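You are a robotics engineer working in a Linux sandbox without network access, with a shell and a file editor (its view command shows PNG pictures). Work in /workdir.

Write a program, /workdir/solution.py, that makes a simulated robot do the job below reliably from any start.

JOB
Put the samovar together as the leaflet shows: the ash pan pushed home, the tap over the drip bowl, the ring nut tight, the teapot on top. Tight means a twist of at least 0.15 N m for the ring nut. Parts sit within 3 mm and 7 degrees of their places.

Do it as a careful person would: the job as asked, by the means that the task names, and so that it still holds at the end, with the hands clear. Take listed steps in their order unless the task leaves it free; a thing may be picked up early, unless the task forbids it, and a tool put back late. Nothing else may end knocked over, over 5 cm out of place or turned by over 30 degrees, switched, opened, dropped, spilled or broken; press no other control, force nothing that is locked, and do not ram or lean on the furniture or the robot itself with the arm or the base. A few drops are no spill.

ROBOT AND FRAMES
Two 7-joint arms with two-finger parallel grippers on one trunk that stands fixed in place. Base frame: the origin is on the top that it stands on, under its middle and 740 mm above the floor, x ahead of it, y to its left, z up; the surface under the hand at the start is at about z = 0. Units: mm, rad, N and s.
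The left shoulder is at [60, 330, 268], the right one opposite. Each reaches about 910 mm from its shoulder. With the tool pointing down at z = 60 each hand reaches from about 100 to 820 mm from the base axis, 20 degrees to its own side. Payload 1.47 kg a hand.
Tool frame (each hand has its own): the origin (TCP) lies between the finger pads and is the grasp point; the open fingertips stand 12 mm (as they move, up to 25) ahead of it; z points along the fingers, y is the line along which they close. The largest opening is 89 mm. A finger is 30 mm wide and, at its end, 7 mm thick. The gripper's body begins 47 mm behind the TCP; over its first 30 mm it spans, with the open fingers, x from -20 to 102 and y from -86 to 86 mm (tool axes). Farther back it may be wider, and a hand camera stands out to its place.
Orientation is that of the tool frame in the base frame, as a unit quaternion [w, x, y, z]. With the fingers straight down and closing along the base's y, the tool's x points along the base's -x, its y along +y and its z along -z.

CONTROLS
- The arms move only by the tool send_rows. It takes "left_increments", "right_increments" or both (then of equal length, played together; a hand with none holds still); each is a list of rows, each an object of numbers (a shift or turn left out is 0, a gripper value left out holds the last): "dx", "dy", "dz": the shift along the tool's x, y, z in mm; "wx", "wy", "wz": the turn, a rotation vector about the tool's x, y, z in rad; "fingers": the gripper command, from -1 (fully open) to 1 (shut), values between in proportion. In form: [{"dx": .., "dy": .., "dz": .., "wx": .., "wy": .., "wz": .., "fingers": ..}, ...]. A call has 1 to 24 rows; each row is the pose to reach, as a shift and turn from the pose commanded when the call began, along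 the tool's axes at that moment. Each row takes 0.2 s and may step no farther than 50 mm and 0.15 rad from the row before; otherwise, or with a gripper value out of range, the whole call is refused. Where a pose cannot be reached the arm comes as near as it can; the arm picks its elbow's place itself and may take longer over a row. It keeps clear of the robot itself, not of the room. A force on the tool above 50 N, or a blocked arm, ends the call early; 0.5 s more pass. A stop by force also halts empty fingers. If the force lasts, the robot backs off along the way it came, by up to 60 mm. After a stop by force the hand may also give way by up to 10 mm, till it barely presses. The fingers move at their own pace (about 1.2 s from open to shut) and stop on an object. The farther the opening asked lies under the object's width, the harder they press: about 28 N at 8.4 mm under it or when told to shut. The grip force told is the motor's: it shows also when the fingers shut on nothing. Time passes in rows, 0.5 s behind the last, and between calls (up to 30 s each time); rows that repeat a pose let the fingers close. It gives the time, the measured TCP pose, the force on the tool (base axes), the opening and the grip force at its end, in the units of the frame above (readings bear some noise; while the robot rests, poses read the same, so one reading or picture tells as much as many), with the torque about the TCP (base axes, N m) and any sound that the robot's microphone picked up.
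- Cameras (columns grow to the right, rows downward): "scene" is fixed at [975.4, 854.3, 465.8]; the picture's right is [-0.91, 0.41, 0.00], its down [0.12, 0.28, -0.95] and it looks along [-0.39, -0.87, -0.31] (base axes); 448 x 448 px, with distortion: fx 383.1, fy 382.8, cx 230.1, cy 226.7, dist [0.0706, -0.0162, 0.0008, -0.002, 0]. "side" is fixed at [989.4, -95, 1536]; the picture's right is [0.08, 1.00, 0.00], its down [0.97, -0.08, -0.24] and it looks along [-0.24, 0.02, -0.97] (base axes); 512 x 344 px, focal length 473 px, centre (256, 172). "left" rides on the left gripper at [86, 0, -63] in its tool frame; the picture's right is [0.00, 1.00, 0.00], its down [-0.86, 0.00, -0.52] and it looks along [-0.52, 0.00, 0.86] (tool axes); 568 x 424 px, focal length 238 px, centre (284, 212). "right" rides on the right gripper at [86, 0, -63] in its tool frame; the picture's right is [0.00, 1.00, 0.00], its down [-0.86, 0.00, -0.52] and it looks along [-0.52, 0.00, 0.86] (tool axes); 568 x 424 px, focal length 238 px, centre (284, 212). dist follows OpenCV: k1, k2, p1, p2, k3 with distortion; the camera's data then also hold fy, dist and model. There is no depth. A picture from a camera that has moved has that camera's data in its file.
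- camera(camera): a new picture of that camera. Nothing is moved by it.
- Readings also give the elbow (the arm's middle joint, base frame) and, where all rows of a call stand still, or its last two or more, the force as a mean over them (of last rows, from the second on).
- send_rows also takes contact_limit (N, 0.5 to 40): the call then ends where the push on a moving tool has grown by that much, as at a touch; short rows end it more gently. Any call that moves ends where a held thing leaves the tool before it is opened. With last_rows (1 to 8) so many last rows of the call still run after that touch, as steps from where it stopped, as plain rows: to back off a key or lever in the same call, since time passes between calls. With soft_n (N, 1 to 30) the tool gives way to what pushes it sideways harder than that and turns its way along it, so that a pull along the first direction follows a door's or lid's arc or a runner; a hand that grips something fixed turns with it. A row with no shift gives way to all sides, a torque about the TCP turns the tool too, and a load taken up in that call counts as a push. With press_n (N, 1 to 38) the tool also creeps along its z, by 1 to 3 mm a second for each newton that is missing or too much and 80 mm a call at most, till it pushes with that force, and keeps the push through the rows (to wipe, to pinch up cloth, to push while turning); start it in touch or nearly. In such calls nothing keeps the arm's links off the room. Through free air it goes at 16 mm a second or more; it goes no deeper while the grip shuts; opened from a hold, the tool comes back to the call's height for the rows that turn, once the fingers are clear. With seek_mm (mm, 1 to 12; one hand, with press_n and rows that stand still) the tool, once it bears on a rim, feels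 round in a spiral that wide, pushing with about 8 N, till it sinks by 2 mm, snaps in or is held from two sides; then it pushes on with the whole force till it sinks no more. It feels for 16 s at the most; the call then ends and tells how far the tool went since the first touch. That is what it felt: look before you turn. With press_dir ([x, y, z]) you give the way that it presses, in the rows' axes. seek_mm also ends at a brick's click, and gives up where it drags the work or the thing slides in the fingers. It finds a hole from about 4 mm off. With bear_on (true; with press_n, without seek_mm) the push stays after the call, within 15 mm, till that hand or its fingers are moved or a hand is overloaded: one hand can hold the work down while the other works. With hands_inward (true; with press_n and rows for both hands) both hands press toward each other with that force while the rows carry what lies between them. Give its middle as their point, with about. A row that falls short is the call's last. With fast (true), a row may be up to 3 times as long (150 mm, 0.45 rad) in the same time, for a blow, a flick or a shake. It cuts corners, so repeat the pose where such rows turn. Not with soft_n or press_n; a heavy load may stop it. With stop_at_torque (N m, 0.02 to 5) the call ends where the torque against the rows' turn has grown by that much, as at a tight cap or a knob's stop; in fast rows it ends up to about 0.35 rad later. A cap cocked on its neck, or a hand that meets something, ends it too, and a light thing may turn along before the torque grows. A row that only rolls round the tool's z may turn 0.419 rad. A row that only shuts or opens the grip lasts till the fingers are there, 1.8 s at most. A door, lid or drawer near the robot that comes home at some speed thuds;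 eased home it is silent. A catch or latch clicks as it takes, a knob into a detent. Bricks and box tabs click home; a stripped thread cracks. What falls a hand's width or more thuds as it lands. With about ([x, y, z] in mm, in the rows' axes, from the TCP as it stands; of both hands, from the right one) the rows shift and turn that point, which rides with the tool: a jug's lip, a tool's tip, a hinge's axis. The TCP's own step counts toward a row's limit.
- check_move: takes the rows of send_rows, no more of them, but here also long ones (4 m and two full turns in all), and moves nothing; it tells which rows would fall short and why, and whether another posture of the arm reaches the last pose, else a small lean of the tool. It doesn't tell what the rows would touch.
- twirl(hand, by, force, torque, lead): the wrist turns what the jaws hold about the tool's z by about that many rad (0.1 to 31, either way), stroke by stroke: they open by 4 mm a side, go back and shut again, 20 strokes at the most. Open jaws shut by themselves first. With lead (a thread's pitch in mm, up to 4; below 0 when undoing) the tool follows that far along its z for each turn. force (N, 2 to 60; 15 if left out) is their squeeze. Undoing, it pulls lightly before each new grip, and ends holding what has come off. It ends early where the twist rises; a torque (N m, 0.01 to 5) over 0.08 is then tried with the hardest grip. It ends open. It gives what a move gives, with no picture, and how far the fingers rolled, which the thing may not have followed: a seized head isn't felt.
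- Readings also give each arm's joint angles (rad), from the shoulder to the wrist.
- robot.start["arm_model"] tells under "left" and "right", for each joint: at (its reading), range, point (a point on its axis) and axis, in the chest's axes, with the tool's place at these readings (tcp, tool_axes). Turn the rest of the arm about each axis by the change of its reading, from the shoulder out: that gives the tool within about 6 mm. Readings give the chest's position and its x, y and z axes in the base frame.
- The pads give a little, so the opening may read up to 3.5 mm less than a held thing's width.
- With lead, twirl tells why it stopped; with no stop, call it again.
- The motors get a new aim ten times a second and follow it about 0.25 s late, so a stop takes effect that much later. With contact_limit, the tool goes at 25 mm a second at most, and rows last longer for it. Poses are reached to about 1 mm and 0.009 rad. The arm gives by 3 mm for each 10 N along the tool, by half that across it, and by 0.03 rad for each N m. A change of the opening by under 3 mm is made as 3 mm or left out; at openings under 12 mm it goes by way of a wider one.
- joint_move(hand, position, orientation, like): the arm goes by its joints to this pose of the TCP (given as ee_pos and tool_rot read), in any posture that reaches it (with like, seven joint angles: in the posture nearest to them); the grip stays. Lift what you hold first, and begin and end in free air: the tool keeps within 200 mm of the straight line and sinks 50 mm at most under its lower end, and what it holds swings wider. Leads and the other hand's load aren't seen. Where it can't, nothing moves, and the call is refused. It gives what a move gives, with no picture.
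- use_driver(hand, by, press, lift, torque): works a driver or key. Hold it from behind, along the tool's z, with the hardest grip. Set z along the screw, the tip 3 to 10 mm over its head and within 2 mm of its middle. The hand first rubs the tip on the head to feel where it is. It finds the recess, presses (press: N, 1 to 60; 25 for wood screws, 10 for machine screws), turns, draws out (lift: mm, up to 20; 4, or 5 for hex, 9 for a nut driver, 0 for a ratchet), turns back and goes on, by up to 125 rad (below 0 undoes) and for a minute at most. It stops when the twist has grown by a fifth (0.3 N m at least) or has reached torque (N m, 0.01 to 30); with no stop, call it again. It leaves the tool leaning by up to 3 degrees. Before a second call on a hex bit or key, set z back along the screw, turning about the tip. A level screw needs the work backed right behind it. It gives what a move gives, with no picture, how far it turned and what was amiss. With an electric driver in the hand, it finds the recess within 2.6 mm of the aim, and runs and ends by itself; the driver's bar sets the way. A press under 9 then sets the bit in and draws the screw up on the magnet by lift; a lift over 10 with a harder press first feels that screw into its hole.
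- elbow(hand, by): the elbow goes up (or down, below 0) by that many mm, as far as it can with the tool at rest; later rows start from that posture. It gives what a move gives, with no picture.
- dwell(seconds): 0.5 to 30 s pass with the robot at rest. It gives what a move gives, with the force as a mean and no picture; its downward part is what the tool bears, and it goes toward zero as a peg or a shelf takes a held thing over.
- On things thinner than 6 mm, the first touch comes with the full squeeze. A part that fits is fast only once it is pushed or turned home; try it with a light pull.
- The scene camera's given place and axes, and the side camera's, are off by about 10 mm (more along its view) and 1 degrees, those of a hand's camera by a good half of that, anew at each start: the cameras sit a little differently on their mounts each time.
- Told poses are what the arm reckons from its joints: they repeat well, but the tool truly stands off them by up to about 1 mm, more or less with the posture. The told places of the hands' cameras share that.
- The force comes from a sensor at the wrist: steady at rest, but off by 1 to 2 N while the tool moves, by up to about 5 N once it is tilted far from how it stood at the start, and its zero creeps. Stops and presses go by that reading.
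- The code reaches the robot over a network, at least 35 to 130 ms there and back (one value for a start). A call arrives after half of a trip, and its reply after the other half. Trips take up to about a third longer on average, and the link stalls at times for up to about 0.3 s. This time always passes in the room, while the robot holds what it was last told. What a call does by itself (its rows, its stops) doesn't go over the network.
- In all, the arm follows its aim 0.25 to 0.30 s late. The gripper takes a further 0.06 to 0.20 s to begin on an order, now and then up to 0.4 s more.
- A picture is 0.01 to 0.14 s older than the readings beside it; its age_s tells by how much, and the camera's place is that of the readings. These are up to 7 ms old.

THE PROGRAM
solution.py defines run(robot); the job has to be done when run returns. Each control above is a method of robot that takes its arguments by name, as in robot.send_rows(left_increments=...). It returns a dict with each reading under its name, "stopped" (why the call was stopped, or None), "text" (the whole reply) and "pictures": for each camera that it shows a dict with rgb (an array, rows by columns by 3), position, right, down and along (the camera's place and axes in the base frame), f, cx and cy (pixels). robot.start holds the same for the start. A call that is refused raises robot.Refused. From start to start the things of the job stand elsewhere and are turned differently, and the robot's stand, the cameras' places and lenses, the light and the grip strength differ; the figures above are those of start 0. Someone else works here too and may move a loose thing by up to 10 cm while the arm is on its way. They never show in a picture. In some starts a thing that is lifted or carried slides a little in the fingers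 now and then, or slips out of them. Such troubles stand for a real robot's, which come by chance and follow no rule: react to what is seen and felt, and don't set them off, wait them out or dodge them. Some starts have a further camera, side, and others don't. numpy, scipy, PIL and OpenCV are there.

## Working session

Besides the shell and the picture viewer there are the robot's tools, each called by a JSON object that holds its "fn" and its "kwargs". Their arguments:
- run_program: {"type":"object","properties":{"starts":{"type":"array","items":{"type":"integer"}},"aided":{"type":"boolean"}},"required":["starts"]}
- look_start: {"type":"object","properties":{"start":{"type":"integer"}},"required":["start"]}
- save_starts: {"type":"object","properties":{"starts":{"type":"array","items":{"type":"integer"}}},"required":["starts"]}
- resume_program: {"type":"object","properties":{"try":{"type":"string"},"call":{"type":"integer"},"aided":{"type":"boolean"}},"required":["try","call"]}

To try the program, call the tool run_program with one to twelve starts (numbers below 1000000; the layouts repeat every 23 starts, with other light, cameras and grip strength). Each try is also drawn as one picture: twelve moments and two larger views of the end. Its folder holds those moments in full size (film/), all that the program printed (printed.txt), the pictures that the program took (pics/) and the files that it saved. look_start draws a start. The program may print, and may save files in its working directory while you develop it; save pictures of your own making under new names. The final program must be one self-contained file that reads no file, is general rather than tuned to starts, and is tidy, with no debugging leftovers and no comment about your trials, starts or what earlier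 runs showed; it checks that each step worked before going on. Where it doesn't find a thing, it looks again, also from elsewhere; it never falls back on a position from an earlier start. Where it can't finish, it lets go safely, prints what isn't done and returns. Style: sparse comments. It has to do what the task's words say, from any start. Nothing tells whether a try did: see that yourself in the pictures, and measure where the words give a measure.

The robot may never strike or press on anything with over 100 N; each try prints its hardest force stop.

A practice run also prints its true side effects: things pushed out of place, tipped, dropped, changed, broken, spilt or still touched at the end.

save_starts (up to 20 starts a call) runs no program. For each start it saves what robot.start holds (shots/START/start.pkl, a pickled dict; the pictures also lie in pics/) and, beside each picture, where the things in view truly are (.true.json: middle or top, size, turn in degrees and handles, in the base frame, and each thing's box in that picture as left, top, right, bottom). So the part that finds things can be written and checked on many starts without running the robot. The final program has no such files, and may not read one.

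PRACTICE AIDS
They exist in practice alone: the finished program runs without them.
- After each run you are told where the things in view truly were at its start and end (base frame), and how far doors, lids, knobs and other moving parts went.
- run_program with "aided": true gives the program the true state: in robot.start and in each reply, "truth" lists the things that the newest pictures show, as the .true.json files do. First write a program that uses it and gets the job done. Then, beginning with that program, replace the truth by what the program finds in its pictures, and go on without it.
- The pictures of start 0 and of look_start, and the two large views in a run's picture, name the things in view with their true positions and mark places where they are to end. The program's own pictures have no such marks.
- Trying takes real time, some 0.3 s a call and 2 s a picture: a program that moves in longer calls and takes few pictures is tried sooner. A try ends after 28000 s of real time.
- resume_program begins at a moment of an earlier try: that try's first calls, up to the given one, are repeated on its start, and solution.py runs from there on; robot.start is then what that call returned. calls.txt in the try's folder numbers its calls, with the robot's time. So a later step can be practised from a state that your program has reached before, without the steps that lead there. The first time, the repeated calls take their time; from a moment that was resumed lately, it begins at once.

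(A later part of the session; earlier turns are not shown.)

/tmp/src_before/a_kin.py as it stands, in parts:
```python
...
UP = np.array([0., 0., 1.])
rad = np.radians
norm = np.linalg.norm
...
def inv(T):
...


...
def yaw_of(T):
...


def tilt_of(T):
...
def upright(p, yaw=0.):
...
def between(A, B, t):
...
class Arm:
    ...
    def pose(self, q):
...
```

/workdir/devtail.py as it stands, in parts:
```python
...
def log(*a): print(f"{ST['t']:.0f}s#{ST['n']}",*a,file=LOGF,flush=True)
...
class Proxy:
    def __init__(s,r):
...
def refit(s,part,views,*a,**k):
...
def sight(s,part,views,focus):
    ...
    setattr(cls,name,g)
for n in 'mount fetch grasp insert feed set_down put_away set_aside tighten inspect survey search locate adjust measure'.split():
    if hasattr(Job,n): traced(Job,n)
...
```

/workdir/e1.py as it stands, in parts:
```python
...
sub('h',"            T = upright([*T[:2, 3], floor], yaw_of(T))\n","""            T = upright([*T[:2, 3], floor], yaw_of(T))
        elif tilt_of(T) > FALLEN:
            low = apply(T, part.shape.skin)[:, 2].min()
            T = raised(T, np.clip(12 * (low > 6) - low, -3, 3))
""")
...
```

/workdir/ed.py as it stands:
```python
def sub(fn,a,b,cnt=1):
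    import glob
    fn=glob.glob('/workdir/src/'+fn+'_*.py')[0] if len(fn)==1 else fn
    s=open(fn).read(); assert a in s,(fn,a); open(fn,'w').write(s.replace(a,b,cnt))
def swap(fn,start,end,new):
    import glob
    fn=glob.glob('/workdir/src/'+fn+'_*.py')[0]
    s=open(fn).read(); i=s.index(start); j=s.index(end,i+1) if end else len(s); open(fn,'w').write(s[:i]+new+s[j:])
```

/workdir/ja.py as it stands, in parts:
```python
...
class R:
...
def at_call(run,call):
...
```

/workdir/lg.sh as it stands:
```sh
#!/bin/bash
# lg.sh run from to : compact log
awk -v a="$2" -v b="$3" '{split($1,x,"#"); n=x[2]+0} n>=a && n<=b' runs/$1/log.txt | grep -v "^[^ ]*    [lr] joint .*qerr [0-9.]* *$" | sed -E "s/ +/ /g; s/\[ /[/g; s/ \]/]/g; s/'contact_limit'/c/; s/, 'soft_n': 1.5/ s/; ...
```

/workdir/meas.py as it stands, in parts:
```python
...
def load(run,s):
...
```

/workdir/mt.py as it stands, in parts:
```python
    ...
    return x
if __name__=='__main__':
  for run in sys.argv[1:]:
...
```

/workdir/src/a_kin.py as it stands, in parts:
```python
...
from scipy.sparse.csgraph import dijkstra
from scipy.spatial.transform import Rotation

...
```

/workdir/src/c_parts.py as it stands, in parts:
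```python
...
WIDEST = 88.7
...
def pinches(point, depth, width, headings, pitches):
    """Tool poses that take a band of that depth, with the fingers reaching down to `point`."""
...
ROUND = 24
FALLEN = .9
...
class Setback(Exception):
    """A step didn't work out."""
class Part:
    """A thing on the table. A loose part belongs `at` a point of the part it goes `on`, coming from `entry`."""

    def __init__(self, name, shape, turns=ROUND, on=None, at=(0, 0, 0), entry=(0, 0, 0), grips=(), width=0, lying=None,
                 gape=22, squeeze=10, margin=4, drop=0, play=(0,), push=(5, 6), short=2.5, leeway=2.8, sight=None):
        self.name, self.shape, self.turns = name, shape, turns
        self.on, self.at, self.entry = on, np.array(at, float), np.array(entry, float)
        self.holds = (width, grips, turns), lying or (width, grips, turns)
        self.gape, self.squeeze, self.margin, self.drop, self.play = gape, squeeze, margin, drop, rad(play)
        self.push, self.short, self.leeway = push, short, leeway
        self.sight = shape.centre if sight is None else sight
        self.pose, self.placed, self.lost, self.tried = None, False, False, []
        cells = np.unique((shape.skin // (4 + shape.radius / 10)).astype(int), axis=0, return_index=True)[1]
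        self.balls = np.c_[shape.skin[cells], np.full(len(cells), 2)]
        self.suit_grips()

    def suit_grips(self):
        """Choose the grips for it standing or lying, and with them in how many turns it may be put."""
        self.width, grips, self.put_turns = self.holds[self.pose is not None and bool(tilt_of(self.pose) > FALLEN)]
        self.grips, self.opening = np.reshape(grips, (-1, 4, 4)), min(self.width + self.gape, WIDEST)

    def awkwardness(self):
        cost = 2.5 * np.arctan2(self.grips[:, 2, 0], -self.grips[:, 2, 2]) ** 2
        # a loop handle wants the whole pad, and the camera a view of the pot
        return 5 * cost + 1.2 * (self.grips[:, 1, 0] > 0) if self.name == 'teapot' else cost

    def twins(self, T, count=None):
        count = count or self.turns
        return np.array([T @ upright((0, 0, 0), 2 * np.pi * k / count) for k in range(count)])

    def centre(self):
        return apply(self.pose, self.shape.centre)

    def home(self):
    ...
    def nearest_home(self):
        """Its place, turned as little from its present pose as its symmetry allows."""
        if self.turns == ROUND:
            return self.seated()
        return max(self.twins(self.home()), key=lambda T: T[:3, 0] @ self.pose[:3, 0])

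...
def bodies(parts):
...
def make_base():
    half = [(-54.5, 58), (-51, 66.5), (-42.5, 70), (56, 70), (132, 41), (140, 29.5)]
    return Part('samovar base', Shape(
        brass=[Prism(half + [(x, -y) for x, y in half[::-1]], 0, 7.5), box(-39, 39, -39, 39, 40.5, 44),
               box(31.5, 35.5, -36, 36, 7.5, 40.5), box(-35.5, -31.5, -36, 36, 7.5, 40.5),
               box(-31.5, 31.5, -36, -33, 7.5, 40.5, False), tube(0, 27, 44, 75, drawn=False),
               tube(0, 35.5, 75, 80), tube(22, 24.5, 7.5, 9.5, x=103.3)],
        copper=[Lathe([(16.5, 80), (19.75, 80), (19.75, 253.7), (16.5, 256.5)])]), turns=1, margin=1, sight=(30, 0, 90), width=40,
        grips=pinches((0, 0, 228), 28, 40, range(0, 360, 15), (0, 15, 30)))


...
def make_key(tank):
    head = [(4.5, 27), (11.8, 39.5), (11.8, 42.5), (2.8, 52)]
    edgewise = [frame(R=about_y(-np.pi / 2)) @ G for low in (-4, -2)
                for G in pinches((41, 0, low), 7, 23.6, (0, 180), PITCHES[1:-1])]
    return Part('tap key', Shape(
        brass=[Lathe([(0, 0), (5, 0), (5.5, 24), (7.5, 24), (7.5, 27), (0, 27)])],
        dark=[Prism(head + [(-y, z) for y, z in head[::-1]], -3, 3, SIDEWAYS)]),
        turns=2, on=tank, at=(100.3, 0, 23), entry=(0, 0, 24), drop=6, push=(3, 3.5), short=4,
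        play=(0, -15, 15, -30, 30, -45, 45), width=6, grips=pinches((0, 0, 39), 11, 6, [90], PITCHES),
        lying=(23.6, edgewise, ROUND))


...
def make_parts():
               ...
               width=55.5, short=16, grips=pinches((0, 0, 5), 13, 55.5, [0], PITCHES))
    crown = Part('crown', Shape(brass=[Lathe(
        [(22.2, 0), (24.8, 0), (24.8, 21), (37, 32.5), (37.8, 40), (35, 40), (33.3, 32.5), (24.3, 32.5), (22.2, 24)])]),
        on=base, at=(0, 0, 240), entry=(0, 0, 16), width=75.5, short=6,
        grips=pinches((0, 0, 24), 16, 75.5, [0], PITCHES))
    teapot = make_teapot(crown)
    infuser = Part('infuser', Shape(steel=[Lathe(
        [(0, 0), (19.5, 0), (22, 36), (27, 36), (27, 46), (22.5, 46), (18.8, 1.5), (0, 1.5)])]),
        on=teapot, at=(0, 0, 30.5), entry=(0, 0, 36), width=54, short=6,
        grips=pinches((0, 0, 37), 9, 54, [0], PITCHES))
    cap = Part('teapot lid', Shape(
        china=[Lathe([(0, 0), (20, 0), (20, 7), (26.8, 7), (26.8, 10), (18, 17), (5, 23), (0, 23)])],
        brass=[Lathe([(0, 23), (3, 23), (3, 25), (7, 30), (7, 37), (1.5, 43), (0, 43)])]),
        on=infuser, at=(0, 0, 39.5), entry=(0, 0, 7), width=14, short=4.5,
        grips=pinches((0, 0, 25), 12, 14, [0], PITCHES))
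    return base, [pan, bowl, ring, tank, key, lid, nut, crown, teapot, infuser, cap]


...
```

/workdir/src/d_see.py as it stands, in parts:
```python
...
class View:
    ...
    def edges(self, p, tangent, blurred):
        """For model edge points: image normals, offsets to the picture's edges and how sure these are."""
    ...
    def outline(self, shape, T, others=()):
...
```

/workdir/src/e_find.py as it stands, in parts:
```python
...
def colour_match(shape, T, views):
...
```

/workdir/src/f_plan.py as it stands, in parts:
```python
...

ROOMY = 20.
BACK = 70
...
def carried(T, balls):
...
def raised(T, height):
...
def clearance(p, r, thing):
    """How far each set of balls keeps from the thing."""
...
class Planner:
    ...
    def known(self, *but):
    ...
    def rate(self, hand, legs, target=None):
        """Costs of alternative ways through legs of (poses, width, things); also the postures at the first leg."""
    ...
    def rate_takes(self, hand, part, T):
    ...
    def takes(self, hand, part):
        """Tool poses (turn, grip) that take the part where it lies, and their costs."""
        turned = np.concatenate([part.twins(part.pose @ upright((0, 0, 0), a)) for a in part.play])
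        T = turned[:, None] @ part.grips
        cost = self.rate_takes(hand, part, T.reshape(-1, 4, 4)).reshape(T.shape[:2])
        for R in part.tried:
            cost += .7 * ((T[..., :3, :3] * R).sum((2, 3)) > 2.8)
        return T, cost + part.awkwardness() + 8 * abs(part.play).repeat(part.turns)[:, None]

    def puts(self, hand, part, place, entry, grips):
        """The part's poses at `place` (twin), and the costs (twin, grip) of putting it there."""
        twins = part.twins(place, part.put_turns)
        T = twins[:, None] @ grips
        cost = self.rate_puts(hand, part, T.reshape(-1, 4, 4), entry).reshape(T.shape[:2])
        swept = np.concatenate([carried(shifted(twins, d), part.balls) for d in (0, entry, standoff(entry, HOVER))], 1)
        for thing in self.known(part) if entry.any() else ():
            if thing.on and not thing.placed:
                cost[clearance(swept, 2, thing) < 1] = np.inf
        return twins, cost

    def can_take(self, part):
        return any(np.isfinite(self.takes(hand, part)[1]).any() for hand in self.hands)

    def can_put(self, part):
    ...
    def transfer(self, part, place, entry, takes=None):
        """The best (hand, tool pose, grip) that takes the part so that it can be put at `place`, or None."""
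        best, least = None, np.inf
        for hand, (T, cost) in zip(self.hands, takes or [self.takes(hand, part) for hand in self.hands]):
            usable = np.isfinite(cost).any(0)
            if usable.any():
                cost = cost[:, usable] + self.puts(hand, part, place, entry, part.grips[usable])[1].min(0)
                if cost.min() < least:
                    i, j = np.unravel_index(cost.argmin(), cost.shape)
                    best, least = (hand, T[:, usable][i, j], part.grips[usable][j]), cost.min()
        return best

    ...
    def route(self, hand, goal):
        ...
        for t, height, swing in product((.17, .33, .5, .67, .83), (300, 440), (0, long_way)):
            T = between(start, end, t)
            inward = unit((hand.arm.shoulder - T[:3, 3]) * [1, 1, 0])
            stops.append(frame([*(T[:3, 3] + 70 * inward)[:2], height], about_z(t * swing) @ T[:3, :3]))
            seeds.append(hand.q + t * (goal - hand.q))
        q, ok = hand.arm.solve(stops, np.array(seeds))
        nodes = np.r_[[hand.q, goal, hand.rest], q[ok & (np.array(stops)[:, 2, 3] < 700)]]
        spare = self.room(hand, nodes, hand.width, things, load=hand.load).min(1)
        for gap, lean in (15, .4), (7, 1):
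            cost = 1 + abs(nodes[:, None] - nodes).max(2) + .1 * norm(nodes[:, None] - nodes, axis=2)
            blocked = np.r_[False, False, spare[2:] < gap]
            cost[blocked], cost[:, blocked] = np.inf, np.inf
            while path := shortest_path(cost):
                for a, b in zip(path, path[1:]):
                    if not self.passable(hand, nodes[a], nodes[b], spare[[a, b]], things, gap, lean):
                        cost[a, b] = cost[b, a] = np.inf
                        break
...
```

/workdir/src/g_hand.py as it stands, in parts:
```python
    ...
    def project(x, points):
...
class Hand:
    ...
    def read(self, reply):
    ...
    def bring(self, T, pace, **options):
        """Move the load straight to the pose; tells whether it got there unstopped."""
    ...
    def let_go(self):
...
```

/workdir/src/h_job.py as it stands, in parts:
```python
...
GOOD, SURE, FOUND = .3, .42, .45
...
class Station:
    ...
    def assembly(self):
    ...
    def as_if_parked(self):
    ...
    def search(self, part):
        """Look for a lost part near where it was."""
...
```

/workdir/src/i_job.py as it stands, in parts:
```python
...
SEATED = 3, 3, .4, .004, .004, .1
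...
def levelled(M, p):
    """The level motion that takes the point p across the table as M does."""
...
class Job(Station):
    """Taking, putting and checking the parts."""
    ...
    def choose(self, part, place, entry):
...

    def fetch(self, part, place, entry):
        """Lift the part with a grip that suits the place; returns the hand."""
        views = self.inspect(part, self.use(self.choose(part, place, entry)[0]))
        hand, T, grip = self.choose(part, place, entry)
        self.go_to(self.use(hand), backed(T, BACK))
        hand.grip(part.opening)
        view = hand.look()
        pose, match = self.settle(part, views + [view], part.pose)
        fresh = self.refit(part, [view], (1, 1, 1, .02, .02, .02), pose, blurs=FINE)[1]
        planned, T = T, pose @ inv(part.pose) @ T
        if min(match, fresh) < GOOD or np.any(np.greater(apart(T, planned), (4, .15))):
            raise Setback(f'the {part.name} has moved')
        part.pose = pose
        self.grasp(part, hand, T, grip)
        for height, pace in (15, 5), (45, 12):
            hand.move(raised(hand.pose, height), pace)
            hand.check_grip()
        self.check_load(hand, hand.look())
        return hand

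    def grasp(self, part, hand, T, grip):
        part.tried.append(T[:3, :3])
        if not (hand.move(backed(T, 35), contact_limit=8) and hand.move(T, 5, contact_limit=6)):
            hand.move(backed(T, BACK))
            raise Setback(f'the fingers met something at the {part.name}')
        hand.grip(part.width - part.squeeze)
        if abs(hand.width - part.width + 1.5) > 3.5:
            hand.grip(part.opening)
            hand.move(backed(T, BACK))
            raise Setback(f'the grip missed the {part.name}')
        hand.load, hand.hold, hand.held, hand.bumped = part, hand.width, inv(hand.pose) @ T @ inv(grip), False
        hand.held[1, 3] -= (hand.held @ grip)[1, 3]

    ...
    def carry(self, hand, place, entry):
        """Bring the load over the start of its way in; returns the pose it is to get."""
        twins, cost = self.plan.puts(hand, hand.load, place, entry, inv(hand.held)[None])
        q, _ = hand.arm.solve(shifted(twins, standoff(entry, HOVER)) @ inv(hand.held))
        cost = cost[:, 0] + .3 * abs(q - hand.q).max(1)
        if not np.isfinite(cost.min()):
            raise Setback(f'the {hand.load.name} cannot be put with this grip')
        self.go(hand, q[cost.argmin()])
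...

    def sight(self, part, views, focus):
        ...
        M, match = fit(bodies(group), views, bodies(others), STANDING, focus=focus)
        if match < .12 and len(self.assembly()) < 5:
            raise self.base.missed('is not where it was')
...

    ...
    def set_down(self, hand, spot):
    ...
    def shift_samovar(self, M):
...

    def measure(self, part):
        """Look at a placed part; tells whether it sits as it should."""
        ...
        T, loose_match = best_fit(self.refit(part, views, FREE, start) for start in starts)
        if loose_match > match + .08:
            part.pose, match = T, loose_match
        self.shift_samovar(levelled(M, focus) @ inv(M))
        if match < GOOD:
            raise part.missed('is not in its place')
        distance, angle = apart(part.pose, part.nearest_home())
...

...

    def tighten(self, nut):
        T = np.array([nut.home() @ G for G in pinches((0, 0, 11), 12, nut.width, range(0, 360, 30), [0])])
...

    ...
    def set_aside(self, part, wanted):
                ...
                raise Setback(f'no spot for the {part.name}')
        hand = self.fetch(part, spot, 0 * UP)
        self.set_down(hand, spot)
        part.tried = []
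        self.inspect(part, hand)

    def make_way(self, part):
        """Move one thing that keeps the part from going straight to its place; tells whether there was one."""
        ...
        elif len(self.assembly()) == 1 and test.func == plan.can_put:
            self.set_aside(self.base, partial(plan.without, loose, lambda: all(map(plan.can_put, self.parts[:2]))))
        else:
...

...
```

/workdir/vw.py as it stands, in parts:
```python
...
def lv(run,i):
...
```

View /workdir/v/a.png

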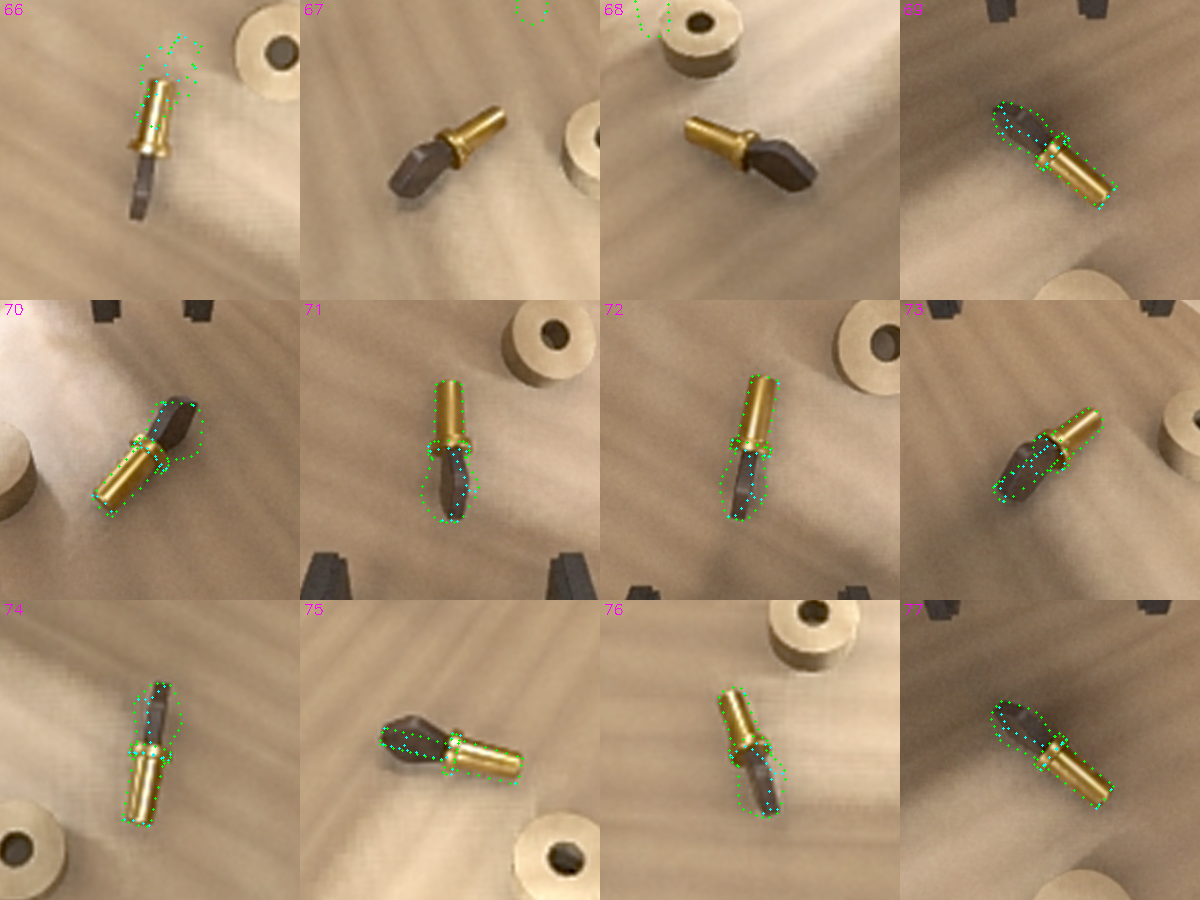

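```bash
cd /workdir; export OMP_NUM_THREADS=1 OPENBLAS_NUM_THREADS=1; ./lg.sh 016_start4010 424 449 170 | grep -v "(real"; ./lg.sh 016_start4017 490 510 170 | grep -v "(real\|REL"; python3 - <<'E'
import glob,re,collections
D=collections.defaultdict(list); S=collections.defaultdict(list)
for f in sorted(glob.glob('runs/01[056]*/log.txt')):
    L=open(f).read().split('\n')
    for i,l in enumerate(L):
        m=re.search(r'MEASURED (.*?) (True|False)',l)
        if m:
            k=max(k for k in range(i) if ' measure ' in L[k])
            ms=[re.search(r'm=([\d.]+)',x)[1][1:] for x in L[k:i] if ' fit ' in x]; s=[re.search(r'm=([\d.]+)',x)[1][1:] for x in L[k:i] if ' sight ' in x]
            if m[2]=='True': D[m[1]].append(ms[0])
    cur=None
    for l in L:
        w=l.split()
        if len(w)>2 and w[1]=='mount': cur=' '.join(w[2:4]).replace(' (real','')
        if ' sight ' in l and '4021' not in f: S[cur].append(float(re.search(r'm=([\d.]+)',l)[1]))
for k,v in D.items(): print(k,*sorted(v))
import numpy as np
for k,v in S.items(): print('sight',k,np.percentile(v,[0,5,25,50,100]).round(2))
E
```

```text
801s#430 find infuser NONE
801s#430 measure infuser 
811s#436 sight m=0.50 [0.6 -0.3 0.1] yaw -0.3 err [0.1 -1.6 -0.6] tilt 0.1/0 yaw 0.0
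811s#436 fit infuser [117, 118] m=0.27 [549.2 -123. 313.9] err [-728.9 -455. 1052.9] tilt 0.0/80
811s#436 fit infuser [117, 118] m=0.49 [548.4 -126.4 306.6] err [-728.5 -456.9 1045.6] tilt 4.6/80
811s#436 fit infuser [117, 118] m=0.12 [557.1 -126.2 327.1] err [-723.8 -456.8 1065.9] tilt 7.9/80
811s#436 fit infuser [117, 118] m=0.16 [552.4 -124.8 334.] err [-726.6 -456.1 1073.] tilt 3.0/80
811s#436 fit infuser [117, 118] m=0.12 [548.6 -121.4 349.5] err [-729.8 -455. 1088.4] tilt 4.1/80
811s#436 fit infuser [117, 118] m=0.11 [547. -120.9 345.8] err [-727.2 -461.5 1082.7] tilt 24.1/80
811s#436 fit infuser [117, 118] m=0.08 [548.9 -126.1 350.6] err [-720.5 -461. 1087.7] tilt 23.2/80
811s#436 fit infuser [117, 118] m=0.13 [545.3 -125.6 350.2] err [-724.7 -449.4 1086.2] tilt 29.8/80
811s#436 fit infuser [117, 118] m=0.13 [554.2 -125.8 348.8] err [-730. -450.2 1085.6] tilt 25.3/80
811s#436 fit infuser [117, 118] m=0.14 [549.1 -128. 349.4] err [-736.3 -459.5 1087.2] tilt 18.7/80
811s#436 MEASURED infuser False [-3.7 -2.8 -7.3] ang 4.7 true [703.5 453.8 -1034.5] 80 err [-728.5 -456.9 1045.5] tilt 4.7/80
811s#436 measure infuser 
819s#441 sight m=0.43 [-0.5 -0.4 0.2] yaw 0.5 err [-0.4 -1.9 -0.5] tilt 0.0/0 yaw 0.5
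819s#441 fit infuser [119, 120] m=0.30 [548.9 -122.9 313.7] err [-729.1 -454.8 1052.7] tilt 0.0/80
819s#441 fit infuser [119, 120] m=0.45 [550.3 -122.5 309.8] err [-728. -454.9 1048.8] tilt 1.1/80
819s#441 fit infuser [119, 120] m=0.21 [546.5 -120.7 320.5] err [-729.7 -454.1 1059.3] tilt 5.7/80
819s#441 fit infuser [119, 120] m=0.13 [551.4 -123.4 340.2] err [-728.5 -454.7 1079.1] tilt 5.1/80
819s#441 fit infuser [119, 120] m=0.12 [550. -119.5 350.4] err [-727.8 -452.9 1089.3] tilt 3.5/80
819s#441 fit infuser [119, 120] m=0.28 [548.7 -118.2 350.8] err [-729.9 -462.3 1086.4] tilt 31.6/80
819s#441 fit infuser [119, 120] m=0.12 [549.4 -119.2 349.7] err [-719.3 -455.9 1086.2] tilt 26.8/80
819s#441 fit infuser [119, 120] m=0.16 [547.4 -123.1 347.4] err [-723.1 -449.4 1084.4] tilt 24.3/80
819s#441 fit infuser [119, 120] m=0.10 [555. -123.4 348.7] err [-730.5 -449.6 1085.6] tilt 24.6/80
819s#441 fit infuser [119, 120] m=0.13 [550.2 -120.7 350.4] err [-735.1 -457.8 1087.6] tilt 22.7/80
819s#441 MEASURED infuser False [-1.3 1.4 -4.2] ang 1.1 true [707.5 447.6 -1034.5] 80 err [-728. -454.9 1048.7] tilt 1.1/80
819s#441 adjust infuser 
829s#444 r [0 0 0] at [531. -129.2 439.2] F [0.1 -0.5 0.4] w 76.0 0.1 
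829s#444 grasp infuser right 
832s#445 r [-0.2 0.3 34.8] {c: 8} at [540.3 -127.2 405.9] F [0.1 -0.2 0.3] w 76.0 0.1 
834s#446 r [-0.4 -0.7 35.2] {c: 6} at [548.5 -123.1 371.9] F [-0.3 -0.4 0.5] w 76.0 0.0 
836s#447 r [0 0 0] at [548.4 -124.3 376.4] F [-0.5 -0.5 1.4] w 44.1 0.2 STOP2 the held thing left the t 
838s#448 r [0 0 0] at [548.4 -124.3 376.4] F [0.1 -0.1 0.4] w 76.0 0.1 
840s#449 r [-0.6 -0.6 -65.5] at [531.1 -129.8 438.9] F [0. -0.5 0.3] w 76.0 0.1 
840s#449 SETBACK grasp the grip missed the infuser
840s#449 mount infuser 
840s#449 measure infuser 
959s#495 find teapot lid NONE
959s#495 measure teapot lid 
970s#500 sight m=0.48 [0.3 -0.7 0.2] yaw 0.0 err [-0.2 -1.1 0.3] tilt 0.0/0
970s#500 fit teapot lid [134, 135] m=0.37 [505.6 -171.5 353.6] err [-381.4 -3.6 1093.1] tilt 0.0/0
970s#500 fit teapot lid [134, 135] m=0.40 [505. -170.9 351.5] err [-380.3 -4.5 1090.9] tilt 6.2/0
970s#500 fit teapot lid [134, 135] m=0.30 [505.7 -168.2 357.4] err [-379.1 -3.5 1096.6] tilt 10.8/0
970s#500 fit teapot lid [134, 135] m=0.25 [506.9 -170.7 358.4] err [-382.6 -10.1 1096.5] tilt 21.4/0
970s#500 fit teapot lid [134, 135] m=0.25 [503.8 -170.8 353.5] err [-373.2 -5.1 1090.4] tilt 28.7/0
970s#500 fit teapot lid [134, 135] m=0.36 [503.8 -171.8 352.1] err [-377.3 -1. 1090.5] tilt 17.6/0
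970s#500 fit teapot lid [134, 135] m=0.32 [507. -173.9 350.8] err [-384. 2.5 1088.2] tilt 25.7/0
970s#500 fit teapot lid [134, 135] m=0.25 [509.9 -168.3 359.7] err [-387.4 -6.4 1095.5] tilt 34.0/0
970s#500 MEASURED teapot lid True [-0.1 0.5 -0.1] ang 0.0 true [381. 3.4 -1093.] 0 err [-381.4 -3.6 1093.] tilt 0.0/0
970s#500 measure teapot lid 
978s#505 sight m=0.50 [0.2 -0.3 0.1] yaw 0.1 err [-0. -1.4 0.2] tilt 0.0/0
978s#505 fit teapot lid [136, 137] m=0.41 [505.9 -171.2 353.5] err [-381.1 -3.2 1093.] tilt 0.1/0
978s#505 fit teapot lid [136, 137] m=0.46 [505.7 -171.1 352.] err [-380.8 -4.2 1091.5] tilt 3.1/0
978s#505 fit teapot lid [136, 137] m=0.39 [505.7 -170.3 352.7] err [-381.1 -5.7 1091.9] tilt 8.9/0
978s#505 fit teapot lid [136, 137] m=0.28 [505.9 -170.9 352.1] err [-383.2 -13.1 1089.] tilt 28.8/0
978s#505 fit teapot lid [136, 137] m=0.23 [505.8 -169.8 353.9] err [-375.3 -5.2 1092.3] tilt 18.3/0
978s#505 fit teapot lid [136, 137] m=0.35 [504. -173. 349.9] err [-377.3 -0.7 1088.2] tilt 19.2/0
978s#505 fit teapot lid [136, 137] m=0.45 [506.5 -172.6 349.] err [-381.7 -0.7 1088.2] tilt 10.8/0
978s#505 fit teapot lid [136, 137] m=0.34 [506.4 -170.5 350.8] err [-384.5 -7.1 1089.4] tilt 16.6/0
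978s#505 MEASURED teapot lid True [-0.1 1.2 -0.3] ang 0.0 true [381. 2.9 -1093.] 0 err [-381.1 -3.2 1092.8] tilt 0.0/0
981s#506 END ['216:the tap key slipped out', '346:the crown slipped out', '427:the infuser slipped out', '489:the teapot lid slipped out']
ash pan .57 .58 .58 .59 .59 .59 .61 .62 .62 .62 .62 .62 .63 .63 .64 .66 .66 .67 .69
drip bowl .60 .61 .61 .62 .62 .63 .63 .64 .65 .66 .67 .67 .70 .71 .71 .72
sealing ring .59 .62 .63 .64 .65 .65 .66 .66 .66 .66 .68 .69 .70 .72 .73 .81
samovar tank .49 .50 .51 .51 .52 .53 .53 .53 .53 .53 .54 .55 .56 .58 .59 .60
tap key .39 .41 .42 .45 .46 .47 .52 .53 .53 .56 .60 .61
tank lid .61 .63 .64 .64 .66 .67 .67 .68 .69 .70 .70 .72 .73
ring nut .63 .67 .70 .72 .72 .72 .74 .75 .75 .75 .75 .77 .80
crown .59 .64 .65 .68 .70 .71 .71 .71 .73 .74 .74 .75 .75
teapot .53 .56 .57 .57 .58 .60 .60 .62 .62 .64 .64 .65 .68
infuser .57 .60 .62 .63 .63 .64 .66 .67 .68 .68 .70 .70
teapot lid .37 .41 .47 .50 .53 .55 .55 .56 .58 .59 .60 .62 .64
sight ash pan [0.37 0.4  0.44 0.51 0.6 ]
sight drip bowl [0.43 0.43 0.46 0.49 0.67]
sight sealing ring [0.35 0.4  0.47 0.55 0.72]
sight samovar tank [0.12 0.33 0.39 0.45 0.73]
sight tap key [0.39 0.41 0.44 0.46 0.54]
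sight tank lid [0.47 0.48 0.52 0.55 0.64]
sight ring nut [0.45 0.48 0.52 0.56 0.78]
sight crown [0.47 0.5  0.53 0.57 0.64]
sight teapot [0.   0.   0.   0.46 0.59]
sight infuser [0.43 0.48 0.51 0.53 0.61]
sight teapot lid [0.48 0.5  0.56 0.58 0.67]
```

```bash
cd /workdir; export OMP_NUM_THREADS=1 OPENBLAS_NUM_THREADS=1; cat > pres.py <<'E'
from ja import *
import re,collections
from scipy.spatial.distance import cdist
J=Job(R()); J.unseen.pose=None; names=[p.name for p in J.parts]
def cases():
    for f in sorted(glob.glob('runs/01[056]*/log.txt')):
        if '4021' in f: continue
        L=open(f).read().split('\n')
        for i,l in enumerate(L):
            m=re.search(r'MEASURED (.*?) True .* true \[(.*?)\]',l)
            if m and norm(np.array(m[2].split(),float))<5:
                k=max(k for k in range(i) if ' fit ' in L[k]); ids=json.loads(re.search(r'\[.*?\]',L[k])[0])
                yield f.split('/')[1],m[1],ids
def setup(run,name,ids):
    vs=[lv(run,i) for i in ids]; k=names.index(name)
    for t in J.plan.things: t.pose=vs[-1].d['poses'].get(t.name)
    J.unseen.pose=None
    for n,p in enumerate(J.parts): p.placed=n<=k
    part=J.parts[k]; J.shift_samovar(J.sight(part,vs,part.centre())); return vs,k
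def feats(part,vs):
    T,m=J.refit(part,vs,SEATED,part.pose); others=bodies(J.plan.known(part,J.board)); group=bodies([p for p in J.assembly() if p is not part][-3:]); a=[];b=[]
    for v in vs:
        p,t,w=v.outline(part.shape,T,others)
        if not len(p): continue
        under=[v.outline(*g,[o for o in group if o is not g]) for g in group]; q=np.concatenate([u[0] for u in under])
        own=cdist(v.project(p),v.project(q)).min(1)>3.5 if len(q) else w>0
        if own.any(): a+=list(v.edges(p[own],t[own],1.3)[2])
    return m,np.mean(a or [0]),colour_match(part.shape,T,vs)
if __name__=='__main__':
  D=collections.defaultdict(list)
  for run,name,ids in cases():
    if name not in sys.argv[1:]: continue
    vs,k=setup(run,name,ids); D[name,1].append(feats(J.parts[k],vs))
    if k<10:
        n=J.parts[k+1]; n.pose=n.home(); n.placed=True; D[n.name,0].append(feats(n,vs))
  for k,v in sorted(D.items()): print(k,len(v),*[np.percentile(c,[0,20,50,80,100]).round(2).tolist() for c in np.array(v).T])
E
time python3 pres.py "tank lid" "ring nut" crown teapot infuser "teapot lid" "samovar tank" "tap key"
```

```text
('crown', 0) 13 [0.13, 0.14, 0.15, 0.16, 0.17] [0.11, 0.11, 0.13, 0.14, 0.16] [0.28, 0.29, 0.32, 0.33, 0.35]
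('crown', 1) 13 [0.6, 0.65, 0.71, 0.73, 0.75] [0.76, 0.8, 0.86, 0.87, 0.89] [0.35, 0.39, 0.44, 0.45, 0.5]
('infuser', 0) 13 [0.19, 0.23, 0.25, 0.29, 0.3] [0.07, 0.08, 0.11, 0.13, 0.22] [0.61, 0.64, 0.68, 0.74, 0.76]
('infuser', 1) 12 [0.57, 0.62, 0.65, 0.68, 0.7] [0.55, 0.59, 0.73, 0.78, 0.8] [0.54, 0.59, 0.67, 0.73, 0.77]
('ring nut', 0) 13 [0.25, 0.27, 0.32, 0.33, 0.35] [0.23, 0.27, 0.34, 0.38, 0.39] [0.08, 0.09, 0.1, 0.11, 0.13]
('ring nut', 1) 13 [0.64, 0.69, 0.74, 0.75, 0.79] [0.76, 0.82, 0.84, 0.86, 0.9] [0.25, 0.29, 0.31, 0.37, 0.43]
('samovar tank', 1) 15 [0.49, 0.51, 0.53, 0.57, 0.6] [0.66, 0.69, 0.7, 0.73, 0.75] [0.21, 0.22, 0.27, 0.3, 0.33]
('tank lid', 0) 12 [0.26, 0.3, 0.33, 0.35, 0.39] [0.24, 0.29, 0.33, 0.37, 0.43] [0.09, 0.1, 0.13, 0.14, 0.15]
('tank lid', 1) 13 [0.61, 0.64, 0.67, 0.7, 0.73] [0.66, 0.73, 0.76, 0.79, 0.81] [0.59, 0.67, 0.68, 0.71, 0.74]
('tap key', 0) 15 [0.21, 0.24, 0.27, 0.28, 0.31] [0.02, 0.04, 0.06, 0.07, 0.15] [0.02, 0.07, 0.15, 0.16, 0.19]
('tap key', 1) 12 [0.41, 0.42, 0.5, 0.53, 0.6] [0.58, 0.62, 0.7, 0.78, 0.81] [0.31, 0.49, 0.54, 0.56, 0.6]
('teapot', 0) 13 [0.05, 0.07, 0.07, 0.08, 0.13] [0.07, 0.08, 0.1, 0.11, 0.12] [0.1, 0.2, 0.26, 0.3, 0.31]
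('teapot', 1) 13 [0.53, 0.57, 0.6, 0.65, 0.7] [0.62, 0.67, 0.71, 0.77, 0.82] [0.55, 0.62, 0.68, 0.7, 0.75]
('teapot lid', 0) 12 [0.25, 0.3, 0.32, 0.34, 0.37] [0.01, 0.02, 0.04, 0.06, 0.1] [0.34, 0.41, 0.45, 0.47, 0.52]
('teapot lid', 1) 11 [0.47, 0.53, 0.56, 0.6, 0.64] [0.38, 0.55, 0.64, 0.7, 0.75] [0.63, 0.7, 0.76, 0.8, 0.87]
real	1m24.042s
user	1m20.104s
sys	0m0.761s
```

```bash
cd /workdir; export OMP_NUM_THREADS=1 OPENBLAS_NUM_THREADS=1; python3 pres.py "ash pan" "drip bowl" "sealing ring"; python3 - <<'E'
import glob,pickle,os,numpy as np,re
for run in sorted(glob.glob('runs/00[89]*')+glob.glob('runs/01*')):
    if not os.path.exists(run+'/log.txt'): continue
    log=open(run+'/log.txt').read(); last={}; out=[]
    grasps=[(int(a),b.split()[-1]) for a,b in re.findall(r'#(\d+) grasp (.*?) (?:left|right)',log)]
    for i in range(500):
        f=f'{run}/view{i}.pkl'
        if not os.path.exists(f): break
        d=pickle.load(open(f,'rb'))
        for n,t in (d['truth'] or {}).items():
            c=np.r_[t['centre'],t['yaw']]
            if n in last and np.hypot(*(c-last[n][0])[:2])>12 and not any(k==n.split()[-1] and a<=d['call'] for a,k in grasps): out.append(f"#{last[n][1]}-{d['call']} {n} {(c-last[n][0]).round().astype(int).tolist()}")
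            last[n]=c,d['call']
    if out: print(run[5:],*out[:4])
E
```

```text
('ash pan', 1) 18 [0.57, 0.59, 0.62, 0.65, 0.69] [0.63, 0.68, 0.71, 0.75, 0.8] [0.05, 0.07, 0.1, 0.11, 0.12]
('drip bowl', 0) 18 [0.1, 0.12, 0.14, 0.17, 0.19] [0.03, 0.04, 0.05, 0.1, 0.12] [0.07, 0.1, 0.12, 0.14, 0.26]
('drip bowl', 1) 16 [0.64, 0.66, 0.69, 0.71, 0.73] [0.78, 0.79, 0.82, 0.84, 0.85] [0.19, 0.23, 0.31, 0.34, 0.37]
('samovar tank', 0) 15 [0.1, 0.11, 0.12, 0.16, 0.21] [0.07, 0.09, 0.11, 0.15, 0.17] [0.07, 0.1, 0.12, 0.15, 0.22]
('sealing ring', 0) 16 [0.07, 0.12, 0.21, 0.24, 0.3] [0.05, 0.12, 0.16, 0.18, 0.23] [0.0, 0.0, 0.01, 0.01, 0.02]
('sealing ring', 1) 15 [0.59, 0.64, 0.65, 0.7, 0.81] [0.78, 0.8, 0.82, 0.85, 0.91] [0.28, 0.38, 0.43, 0.44, 0.45]Traceback (most recent call last):
  File "<stdin>", line 11, in <module>
KeyError: 'yaw'
```

```bash
cd /workdir; cat > mv.py <<'E'
import glob,pickle,os,numpy as np,re,sys
for run in sorted(glob.glob('runs/0*')):
    if not os.path.exists(run+'/log.txt') or run[5:]<sys.argv[1]: continue
    log=open(run+'/log.txt').read(); last={}; out=[]
    grasps=[(int(a),b.split()[-1]) for a,b in re.findall(r'#(\d+) grasp (.*?) (?:left|right)',log)]
    for i in range(500):
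        f=f'{run}/view{i}.pkl'
        if not os.path.exists(f): break
        d=pickle.load(open(f,'rb'))
        for n,t in (d['truth'] or {}).items():
            c=np.r_[t['centre'],t.get('yaw',0)]
            if n in last and np.hypot(*(c-last[n][0])[:2])>12 and not any(k==n.split()[-1] and a<=d['call'] for a,k in grasps): out.append(f"#{last[n][1]}-{d['call']} {n} {(c-last[n][0]).round().astype(int).tolist()}")
            last[n]=c,d['call']
    if out: print(run[5:],*out[:4])
E
python3 mv.py 008; grep -h "MEASURED teapot \(True\|False\)" runs/01[056]*/log.txt | sed -E 's/ +/ /g' | cut -d' ' -f4- | cut -c1-120
```

```text
008_start1016 #43-47 ash pan [-33, -125, -31, 179] #49-57 ash pan [0, -68, -8, 0] #77-82 drip bowl [229, -61, -27, -30] #136-140 samovar tank [60, 217, 215, -1]
008_start1027 #41-43 small teapot [2, 30, -37, -88] #59-63 ash pan [-81, -102, -33, 74] #65-72 ash pan [0, -69, -5, 1] #90-93 drip bowl [-79, -240, -29, 122]
008_start1030 #41-43 samovar base [-88, 50, -36, 59] #66-69 tea infuser [-82, 155, -39, 0] #92-95 ash pan [26, -94, -30, -30] #97-105 ash pan [-33, -59, -6, 0]
010_start2075 #75-83 small teapot [65, -13, 0, 0]
010_start2077 #95-200 samovar leaflet [17, -11, 0, -1] #385-387 ring nut [-1, 66, 0, -354]
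010_start2080 #111-119 samovar leaflet [-17, 6, 0, 4]
016_start4021 #271-275 samovar base [40, -64, 0, -64]
True [-1.2 0.1 -0.1] ang 1.7 true [-2. 1. -0.5] 0 err [ 0.3 -0.4 0.2] tilt 0.0/0 yaw -0.5
False [-0.3 2. -0.3] ang 1.4 true [ 0.1 3. -0.5] 0 err [-0.1 -1.5 0.3] tilt 0.1/0 yaw -0.5
True [-0.6 0.7 -0.3] ang 0.3 true [ 0. 1. -0.5] 0 err [ 0.2 -1.1 0.3] tilt 0.1/0 yaw -0.1
False [-0.2 1.9 -0.2] ang 1.3 true [ 1. 3. -0.5] 0 err [-0.1 -0.9 -0.6] tilt 0.1/0 yaw 0.0
True [-0.3 -0.1 0.3] ang 0.5 true [-1. 1. -0.5] 0 err [ 1. -1. -0.1] tilt 0.1/0 yaw 0.2
False [-0.4 2.2 -0.6] ang 1.2 true [ 0. 3. -0.5] 0 err [ 0.3 -2.3 -0.5] tilt 0.0/0 yaw -0.9
True [-0.3 0.3 -0.3] ang 0.3 true [ 0. 0. -0.5] 0 err [ 0.2 -2.5 -0.2] tilt 0.1/0 yaw -0.5
False [-2.2 -4.6 4.7] ang 8.8 true [4.6 1.5 4. ] 10 err [-0.1 2. 0. ] tilt 8.7/10 yaw 7.1
True [ 0. 0.5 -0. ] ang 0.5 true [-0.4 -1.4 -0.5] 0 err [ 0.6 2.2 -0.4] tilt 0.1/0 yaw 0.1
True [-0.4 -0.5 -0. ] ang 0.4 true [-1. 1. -0.5] 0 err [-0.1 -1.6 0.2] tilt 0.1/0 yaw 0.3
False [0.4 1.9 0.3] ang 1.1 true [ 2. 3. -0.5] 0 err [-0.3 -0.4 -0.2] tilt 0.1/0 yaw 0.5
True [ 1.2 -0.1 -0.3] ang 0.7 true [ 2. 1. -0.5] 0 err [-0.4 -1.6 -0.8] tilt 0.1/0 yaw -0.3
True [ 0.2 0.8 -0.1] ang 0.3 true [-0. 1. -0.5] 0 err [ 0.7 -1.4 0.3] tilt 0.1/0 yaw 0.3
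True [-0.2 0.2 -0.2] ang 0.7 true [ 0. 0. -0.5] 0 err [-0.6 -0.6 -0.4] tilt 0.1/0 yaw -0.5
True [-0.3 -0. -0.1] ang 0.6 true [ 0. 0. -0.5] 0 err [ 0.1 -1.4 -0.1] tilt 0.0/0 yaw -0.5
True [ 0.3 0.2 -0.5] ang 0.7 true [-0. 1. -0.5] 0 err [-0.4 -2. -0.6] tilt 0.1/0 yaw 0.3
True [ 1. 1.3 -0.8] ang 0.3 true [ 1. 2. -0.5] 0 err [-0.5 -1.3 -0.7] tilt 0.0/0 yaw 0.3
True [ 0.9 1. -0.1] ang 0.2 true [ 1. 2. -0.5] 0 err [-0.6 -2. 0.1] tilt 0.1/0 yaw -0.2
```

```bash
cd /workdir; export OMP_NUM_THREADS=1 OPENBLAS_NUM_THREADS=1; python3 - <<'E'
from ed import *
swap('c',"    def __init__(self, name, shape","    def awkwardness",'''    def __init__(self, name, shape, turns=ROUND, on=None, at=(0, 0, 0), entry=(0, 0, 0), grips=(), width=0, lying=None,
                 gape=22, squeeze=16, margin=4, drop=0, play=(0,), push=(5, 6), short=2.5, leeway=2.8, plain=.5,
                 sight=None, heavy=False):
        self.name, self.shape, self.turns, self.heavy = name, shape, turns, heavy
        self.on, self.at, self.entry = on, np.array(at, float), np.array(entry, float)
        self.holds = ([width], grips, turns, play), lying or ([width], grips, turns, play)
        self.gape, self.squeeze, self.margin, self.drop = gape, squeeze, margin, drop
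        self.push, self.short, self.leeway, self.plain = push, short, leeway, plain
        self.sight = shape.centre if sight is None else sight
        self.pose, self.placed, self.lost, self.tried = None, False, False, []
        cells = np.unique((shape.skin // (4 + shape.radius / 10)).astype(int), axis=0, return_index=True)[1]
        self.balls = np.c_[shape.skin[cells], np.full(len(cells), 2)]
        self.suit_grips()

    def suit_grips(self):
        """Choose the hold for it standing or lying: its widths by quarter turns, grips, turns allowed and play."""
        self.widths, grips, self.spins, play = self.holds[self.pose is not None and bool(tilt_of(self.pose) > FALLEN)]
        self.width, self.grips, self.play = self.widths[0], np.reshape(grips, (-1, 4, 4)), rad(play)
        self.opening = min(self.width + self.gape, WIDEST)

''')
sub('c',"lying=(23.6, edgewise, ROUND))","plain=.35,\n        lying=([23.6, 6], edgewise, ROUND, [0]))")
sub('c',"PITCHES),\n        plain=.35,\n        lying","PITCHES),\n        plain=.35, lying")
sub('c',"width=54, short=6,","width=54, short=6, plain=.38,")
sub('c',"width=14, short=4.5,","width=14, short=4.5, plain=.25,")
sub('c',"""(16.5, 256.5)])]), turns=1, margin=1, sight=(30, 0, 90), width=40,
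        grips=pinches((0, 0, 228), 28, 40, range(0, 360, 15), (0, 15, 30)))""","""(16.5, 256.5)])]),
        turns=1, margin=1, sight=(30, 0, 90), heavy=True, width=78, grips=grips)""")
sub('c',"""    return Part('samovar base'""","""    grips = [upright((0, 0, 0), a) @ G for a in np.arange(4) * np.pi / 2 for x in (24, 32)
             for G in pinches((x, 0, 26), 18, 78, [0], (-30, -45, -60))]
    return Part('samovar base'""")
swap('c',"    def twins(","    def centre",'''    def twins(self, T, count):
        return np.array([T @ upright((0, 0, 0), 2 * np.pi * k / count) for k in range(count)])

''')
sub('c',"max(self.twins(self.home()), key","max(self.twins(self.home(), self.turns), key")
sub('f',"part.twins(place, part.put_turns)","part.twins(place, part.spins)")
sub('f',"part.twins(part.pose @ upright((0, 0, 0), a)) for","part.twins(part.pose @ upright((0, 0, 0), a), part.spins) for")
sub('f',"repeat(part.turns)","repeat(part.spins)")
sub('f',"ROOMY = 20.","ROOMY = 35.")
sub('f',"for gap, lean in (15, .4), (7, 1):","for gap, lean in (ROOMY - 1, .4), (15, .4), (7, 1):")
sub('f',"    def can_take(self",'''    def drags(self, hand, part, place, grips):
        """For each grip the cost of dragging the part straight to `place`."""
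        way, things = np.array([between(part.pose, place, t) for t in np.linspace(0, 1, 13)]), self.known(part)
        if min(clearance(carried(raised(way, 10), part.balls), 2, thing).min() for thing in things) < 6:
            return np.inf
        return self.rate(hand, [(T @ grips, part.width, things) for T in way])[0]

    def can_take(self''')
sub('f',"""                if cost.min() < least:""","""                if part.heavy and np.isfinite(cost.min()):
                    cost += self.drags(hand, part, place, part.grips[usable])
                if cost.min() < least:""")
sub('e',"""    if tilt_of(T) > FALLEN:
        return []
""","""    if tilt_of(T) > FALLEN:
        return [T @ upright((0, 0, 0), k * np.pi / 4) for k in range(1, 8 // part.turns)]
""")
# job
sub('i','''    def fetch(self, part, place, entry):
        """Lift the part with a grip that suits the place; returns the hand."""''','''    def take(self, part, place, entry):
        """Grasp the part with a grip that suits the place; returns the hand."""''')
sub('i','''        self.grasp(part, hand, T, grip)
        for height, pace in''','''        self.grasp(part, hand, T, grip)
        return hand

    def fetch(self, part, place, entry):
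        hand = self.take(part, place, entry)
        for height, pace in''')
sub('i',"""        hand.grip(part.width - part.squeeze)
        if abs(hand.width - part.width + 1.5) > 3.5:
""","""        hand.grip(min(part.widths) - part.squeeze)
        misfit = abs(hand.width + 1.5 - np.array(part.widths))
        grip = upright((0, 0, 0), misfit.argmin() * np.pi / 2) @ grip
        if misfit.min() > 3.5:
""")
sub('i',"""        hand = self.fetch(part, spot, 0 * UP)
        self.set_down(hand, spot)
""","""        if part.heavy:
            hand = self.take(part, spot, 0 * UP)
            hand.bring(spot, 4, contact_limit=25)
            hand.let_go()
        else:
            hand = self.fetch(part, spot, 0 * UP)
            self.set_down(hand, spot)
""")
sub('i',"""partial(plan.without, loose, lambda: all(map(plan.can_put, self.parts[:2]))))""","""partial(plan.without, loose, self.base_within_reach))""")
sub('i',"""    def make_way(self""","""    def base_within_reach(self):
        return np.isfinite(self.twirls()[1].min()) and all(self.plan.can_put(p) for p in self.parts if p.on is self.base)

    def make_way(self""")
swap('i',"    def tighten(self","        if not np.isfinite(cost.min()):\n            raise Setback('the ring nut is out",'''    def twirls(self):
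        """Tool poses for turning the nut, and their costs (hand, pose)."""
        T = self.nut.home() @ pinches((0, 0, 11), 12, self.nut.width, range(0, 360, 30), [0])
        with self.as_if_parked():
            return T, np.array([self.plan.rate_takes(hand, self.nut, T) for hand in self.hands])

    def tighten(self, nut):
        T, cost = self.twirls()
''')
sub('i',"""        if loose_match > match + .08:
            part.pose, match = T, loose_match
        self.shift_samovar(levelled(M, focus) @ inv(M))
        if match < GOOD:
""","""        if loose_match > match + .08 and T[2, 3] > home[2, 3] - 3.5:
            part.pose, match = T, loose_match
        present = match > GOOD and self.own_edges(part, views) > part.plain
        self.shift_samovar(levelled(M, focus) @ inv(M))
        if not present:
""")
sub('i',"""    def measure(self, part):""",'''    def own_edges(self, part, views):
        """How clearly those edges of a placed part show that the parts below it don't account for."""
        below, found = bodies(other for other in self.assembly() if other is not part), [0]
        for view in views:
            p, tangent, _ = view.outline(part.shape, part.pose, below)
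            behind = [view.outline(*body, below[:k] + below[k + 1:])[0] for k, body in enumerate(below)]
            own = cdist(view.project(p), view.project(np.concatenate(behind))).min(1, initial=np.inf) > 3.5
            found += list(view.edges(p[own], tangent[own], 1.3)[2]) if own.any() else []
        return np.mean(found)

    def measure(self, part):''')
sub('i',"if match < .12 and len(self.assembly()) < 5:","if match < .15 and part.shape.radius < 75 + 25 * (part.turns > 1):")
sub('a',"from scipy.spatial.transform","from scipy.spatial.distance import cdist\nfrom scipy.spatial.transform")
sub('/workdir/devtail.py',"'mount fetch grasp","'mount take grasp")
E
cat > t.py <<'E'
from ja import *
print([(p.name,round(p.shape.radius)) for p in PARTS.values()])
for run in ('016_start4020','010_start2088'):
    j,h,v=at_call(run,38); t0=time.time()
    def take(part,spot,e):
        c=j.choose(part,spot,e); print(part.name,part.pose[:3,3],np.degrees(yaw_of(part.pose)),'->',spot[:3,3],np.degrees(yaw_of(spot)),c[0].name,c[1][:3,3],c[1][:3,2],time.time()-t0); part.pose=spot; raise KeyError
    j.take=take
    for k in range(4):
        try:
            if not j.make_way(j.parts[0]): print('direct'); break
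        except KeyError: pass
E
python3 t.py
```

```text
[('samovar base', 174), ('ash pan', 60), ('drip bowl', 35), ('sealing ring', 33), ('samovar tank', 124), ('tap key', 29), ('tank lid', 68), ('ring nut', 32), ('crown', 45), ('teapot', 82), ('infuser', 37), ('teapot lid', 33), ('board', 459), ('leaflet', 257), ('key stand', 16)]
samovar base [ 697.5 -163.5   12. ] -91.06948928774248 -> [ 574.7 -135.7   12. ] -30.058318218528104 right [ 697.  -188.4   59.9] [ 0.   0.5 -0.9] 2.4327213764190674
infuser [676.3 -10.8  12. ] -8.392868145756838e-17 -> [595.  144.2  12. ] -0.05831821852807088 left [675.7 -10.4  74.3] [ 0.2 -0.1 -1. ] 6.5161192417144775
direct
samovar base [ 697.8 -160.5   11.3] -91.07197088149371 -> [ 574.2 -133.9   10.6] -29.851688064319035 right [ 697.4 -185.2   59.3] [ 0.   0.5 -0.9] 2.619162082672119
infuser [674.9  -8.3  12.5] -4.287820048367506 -> [593.5 146.1  11.4] 0.1483119356809954 left [674.3  -7.9  74.8] [ 0.2 -0.1 -1. ] 6.7612669467926025
direct
```

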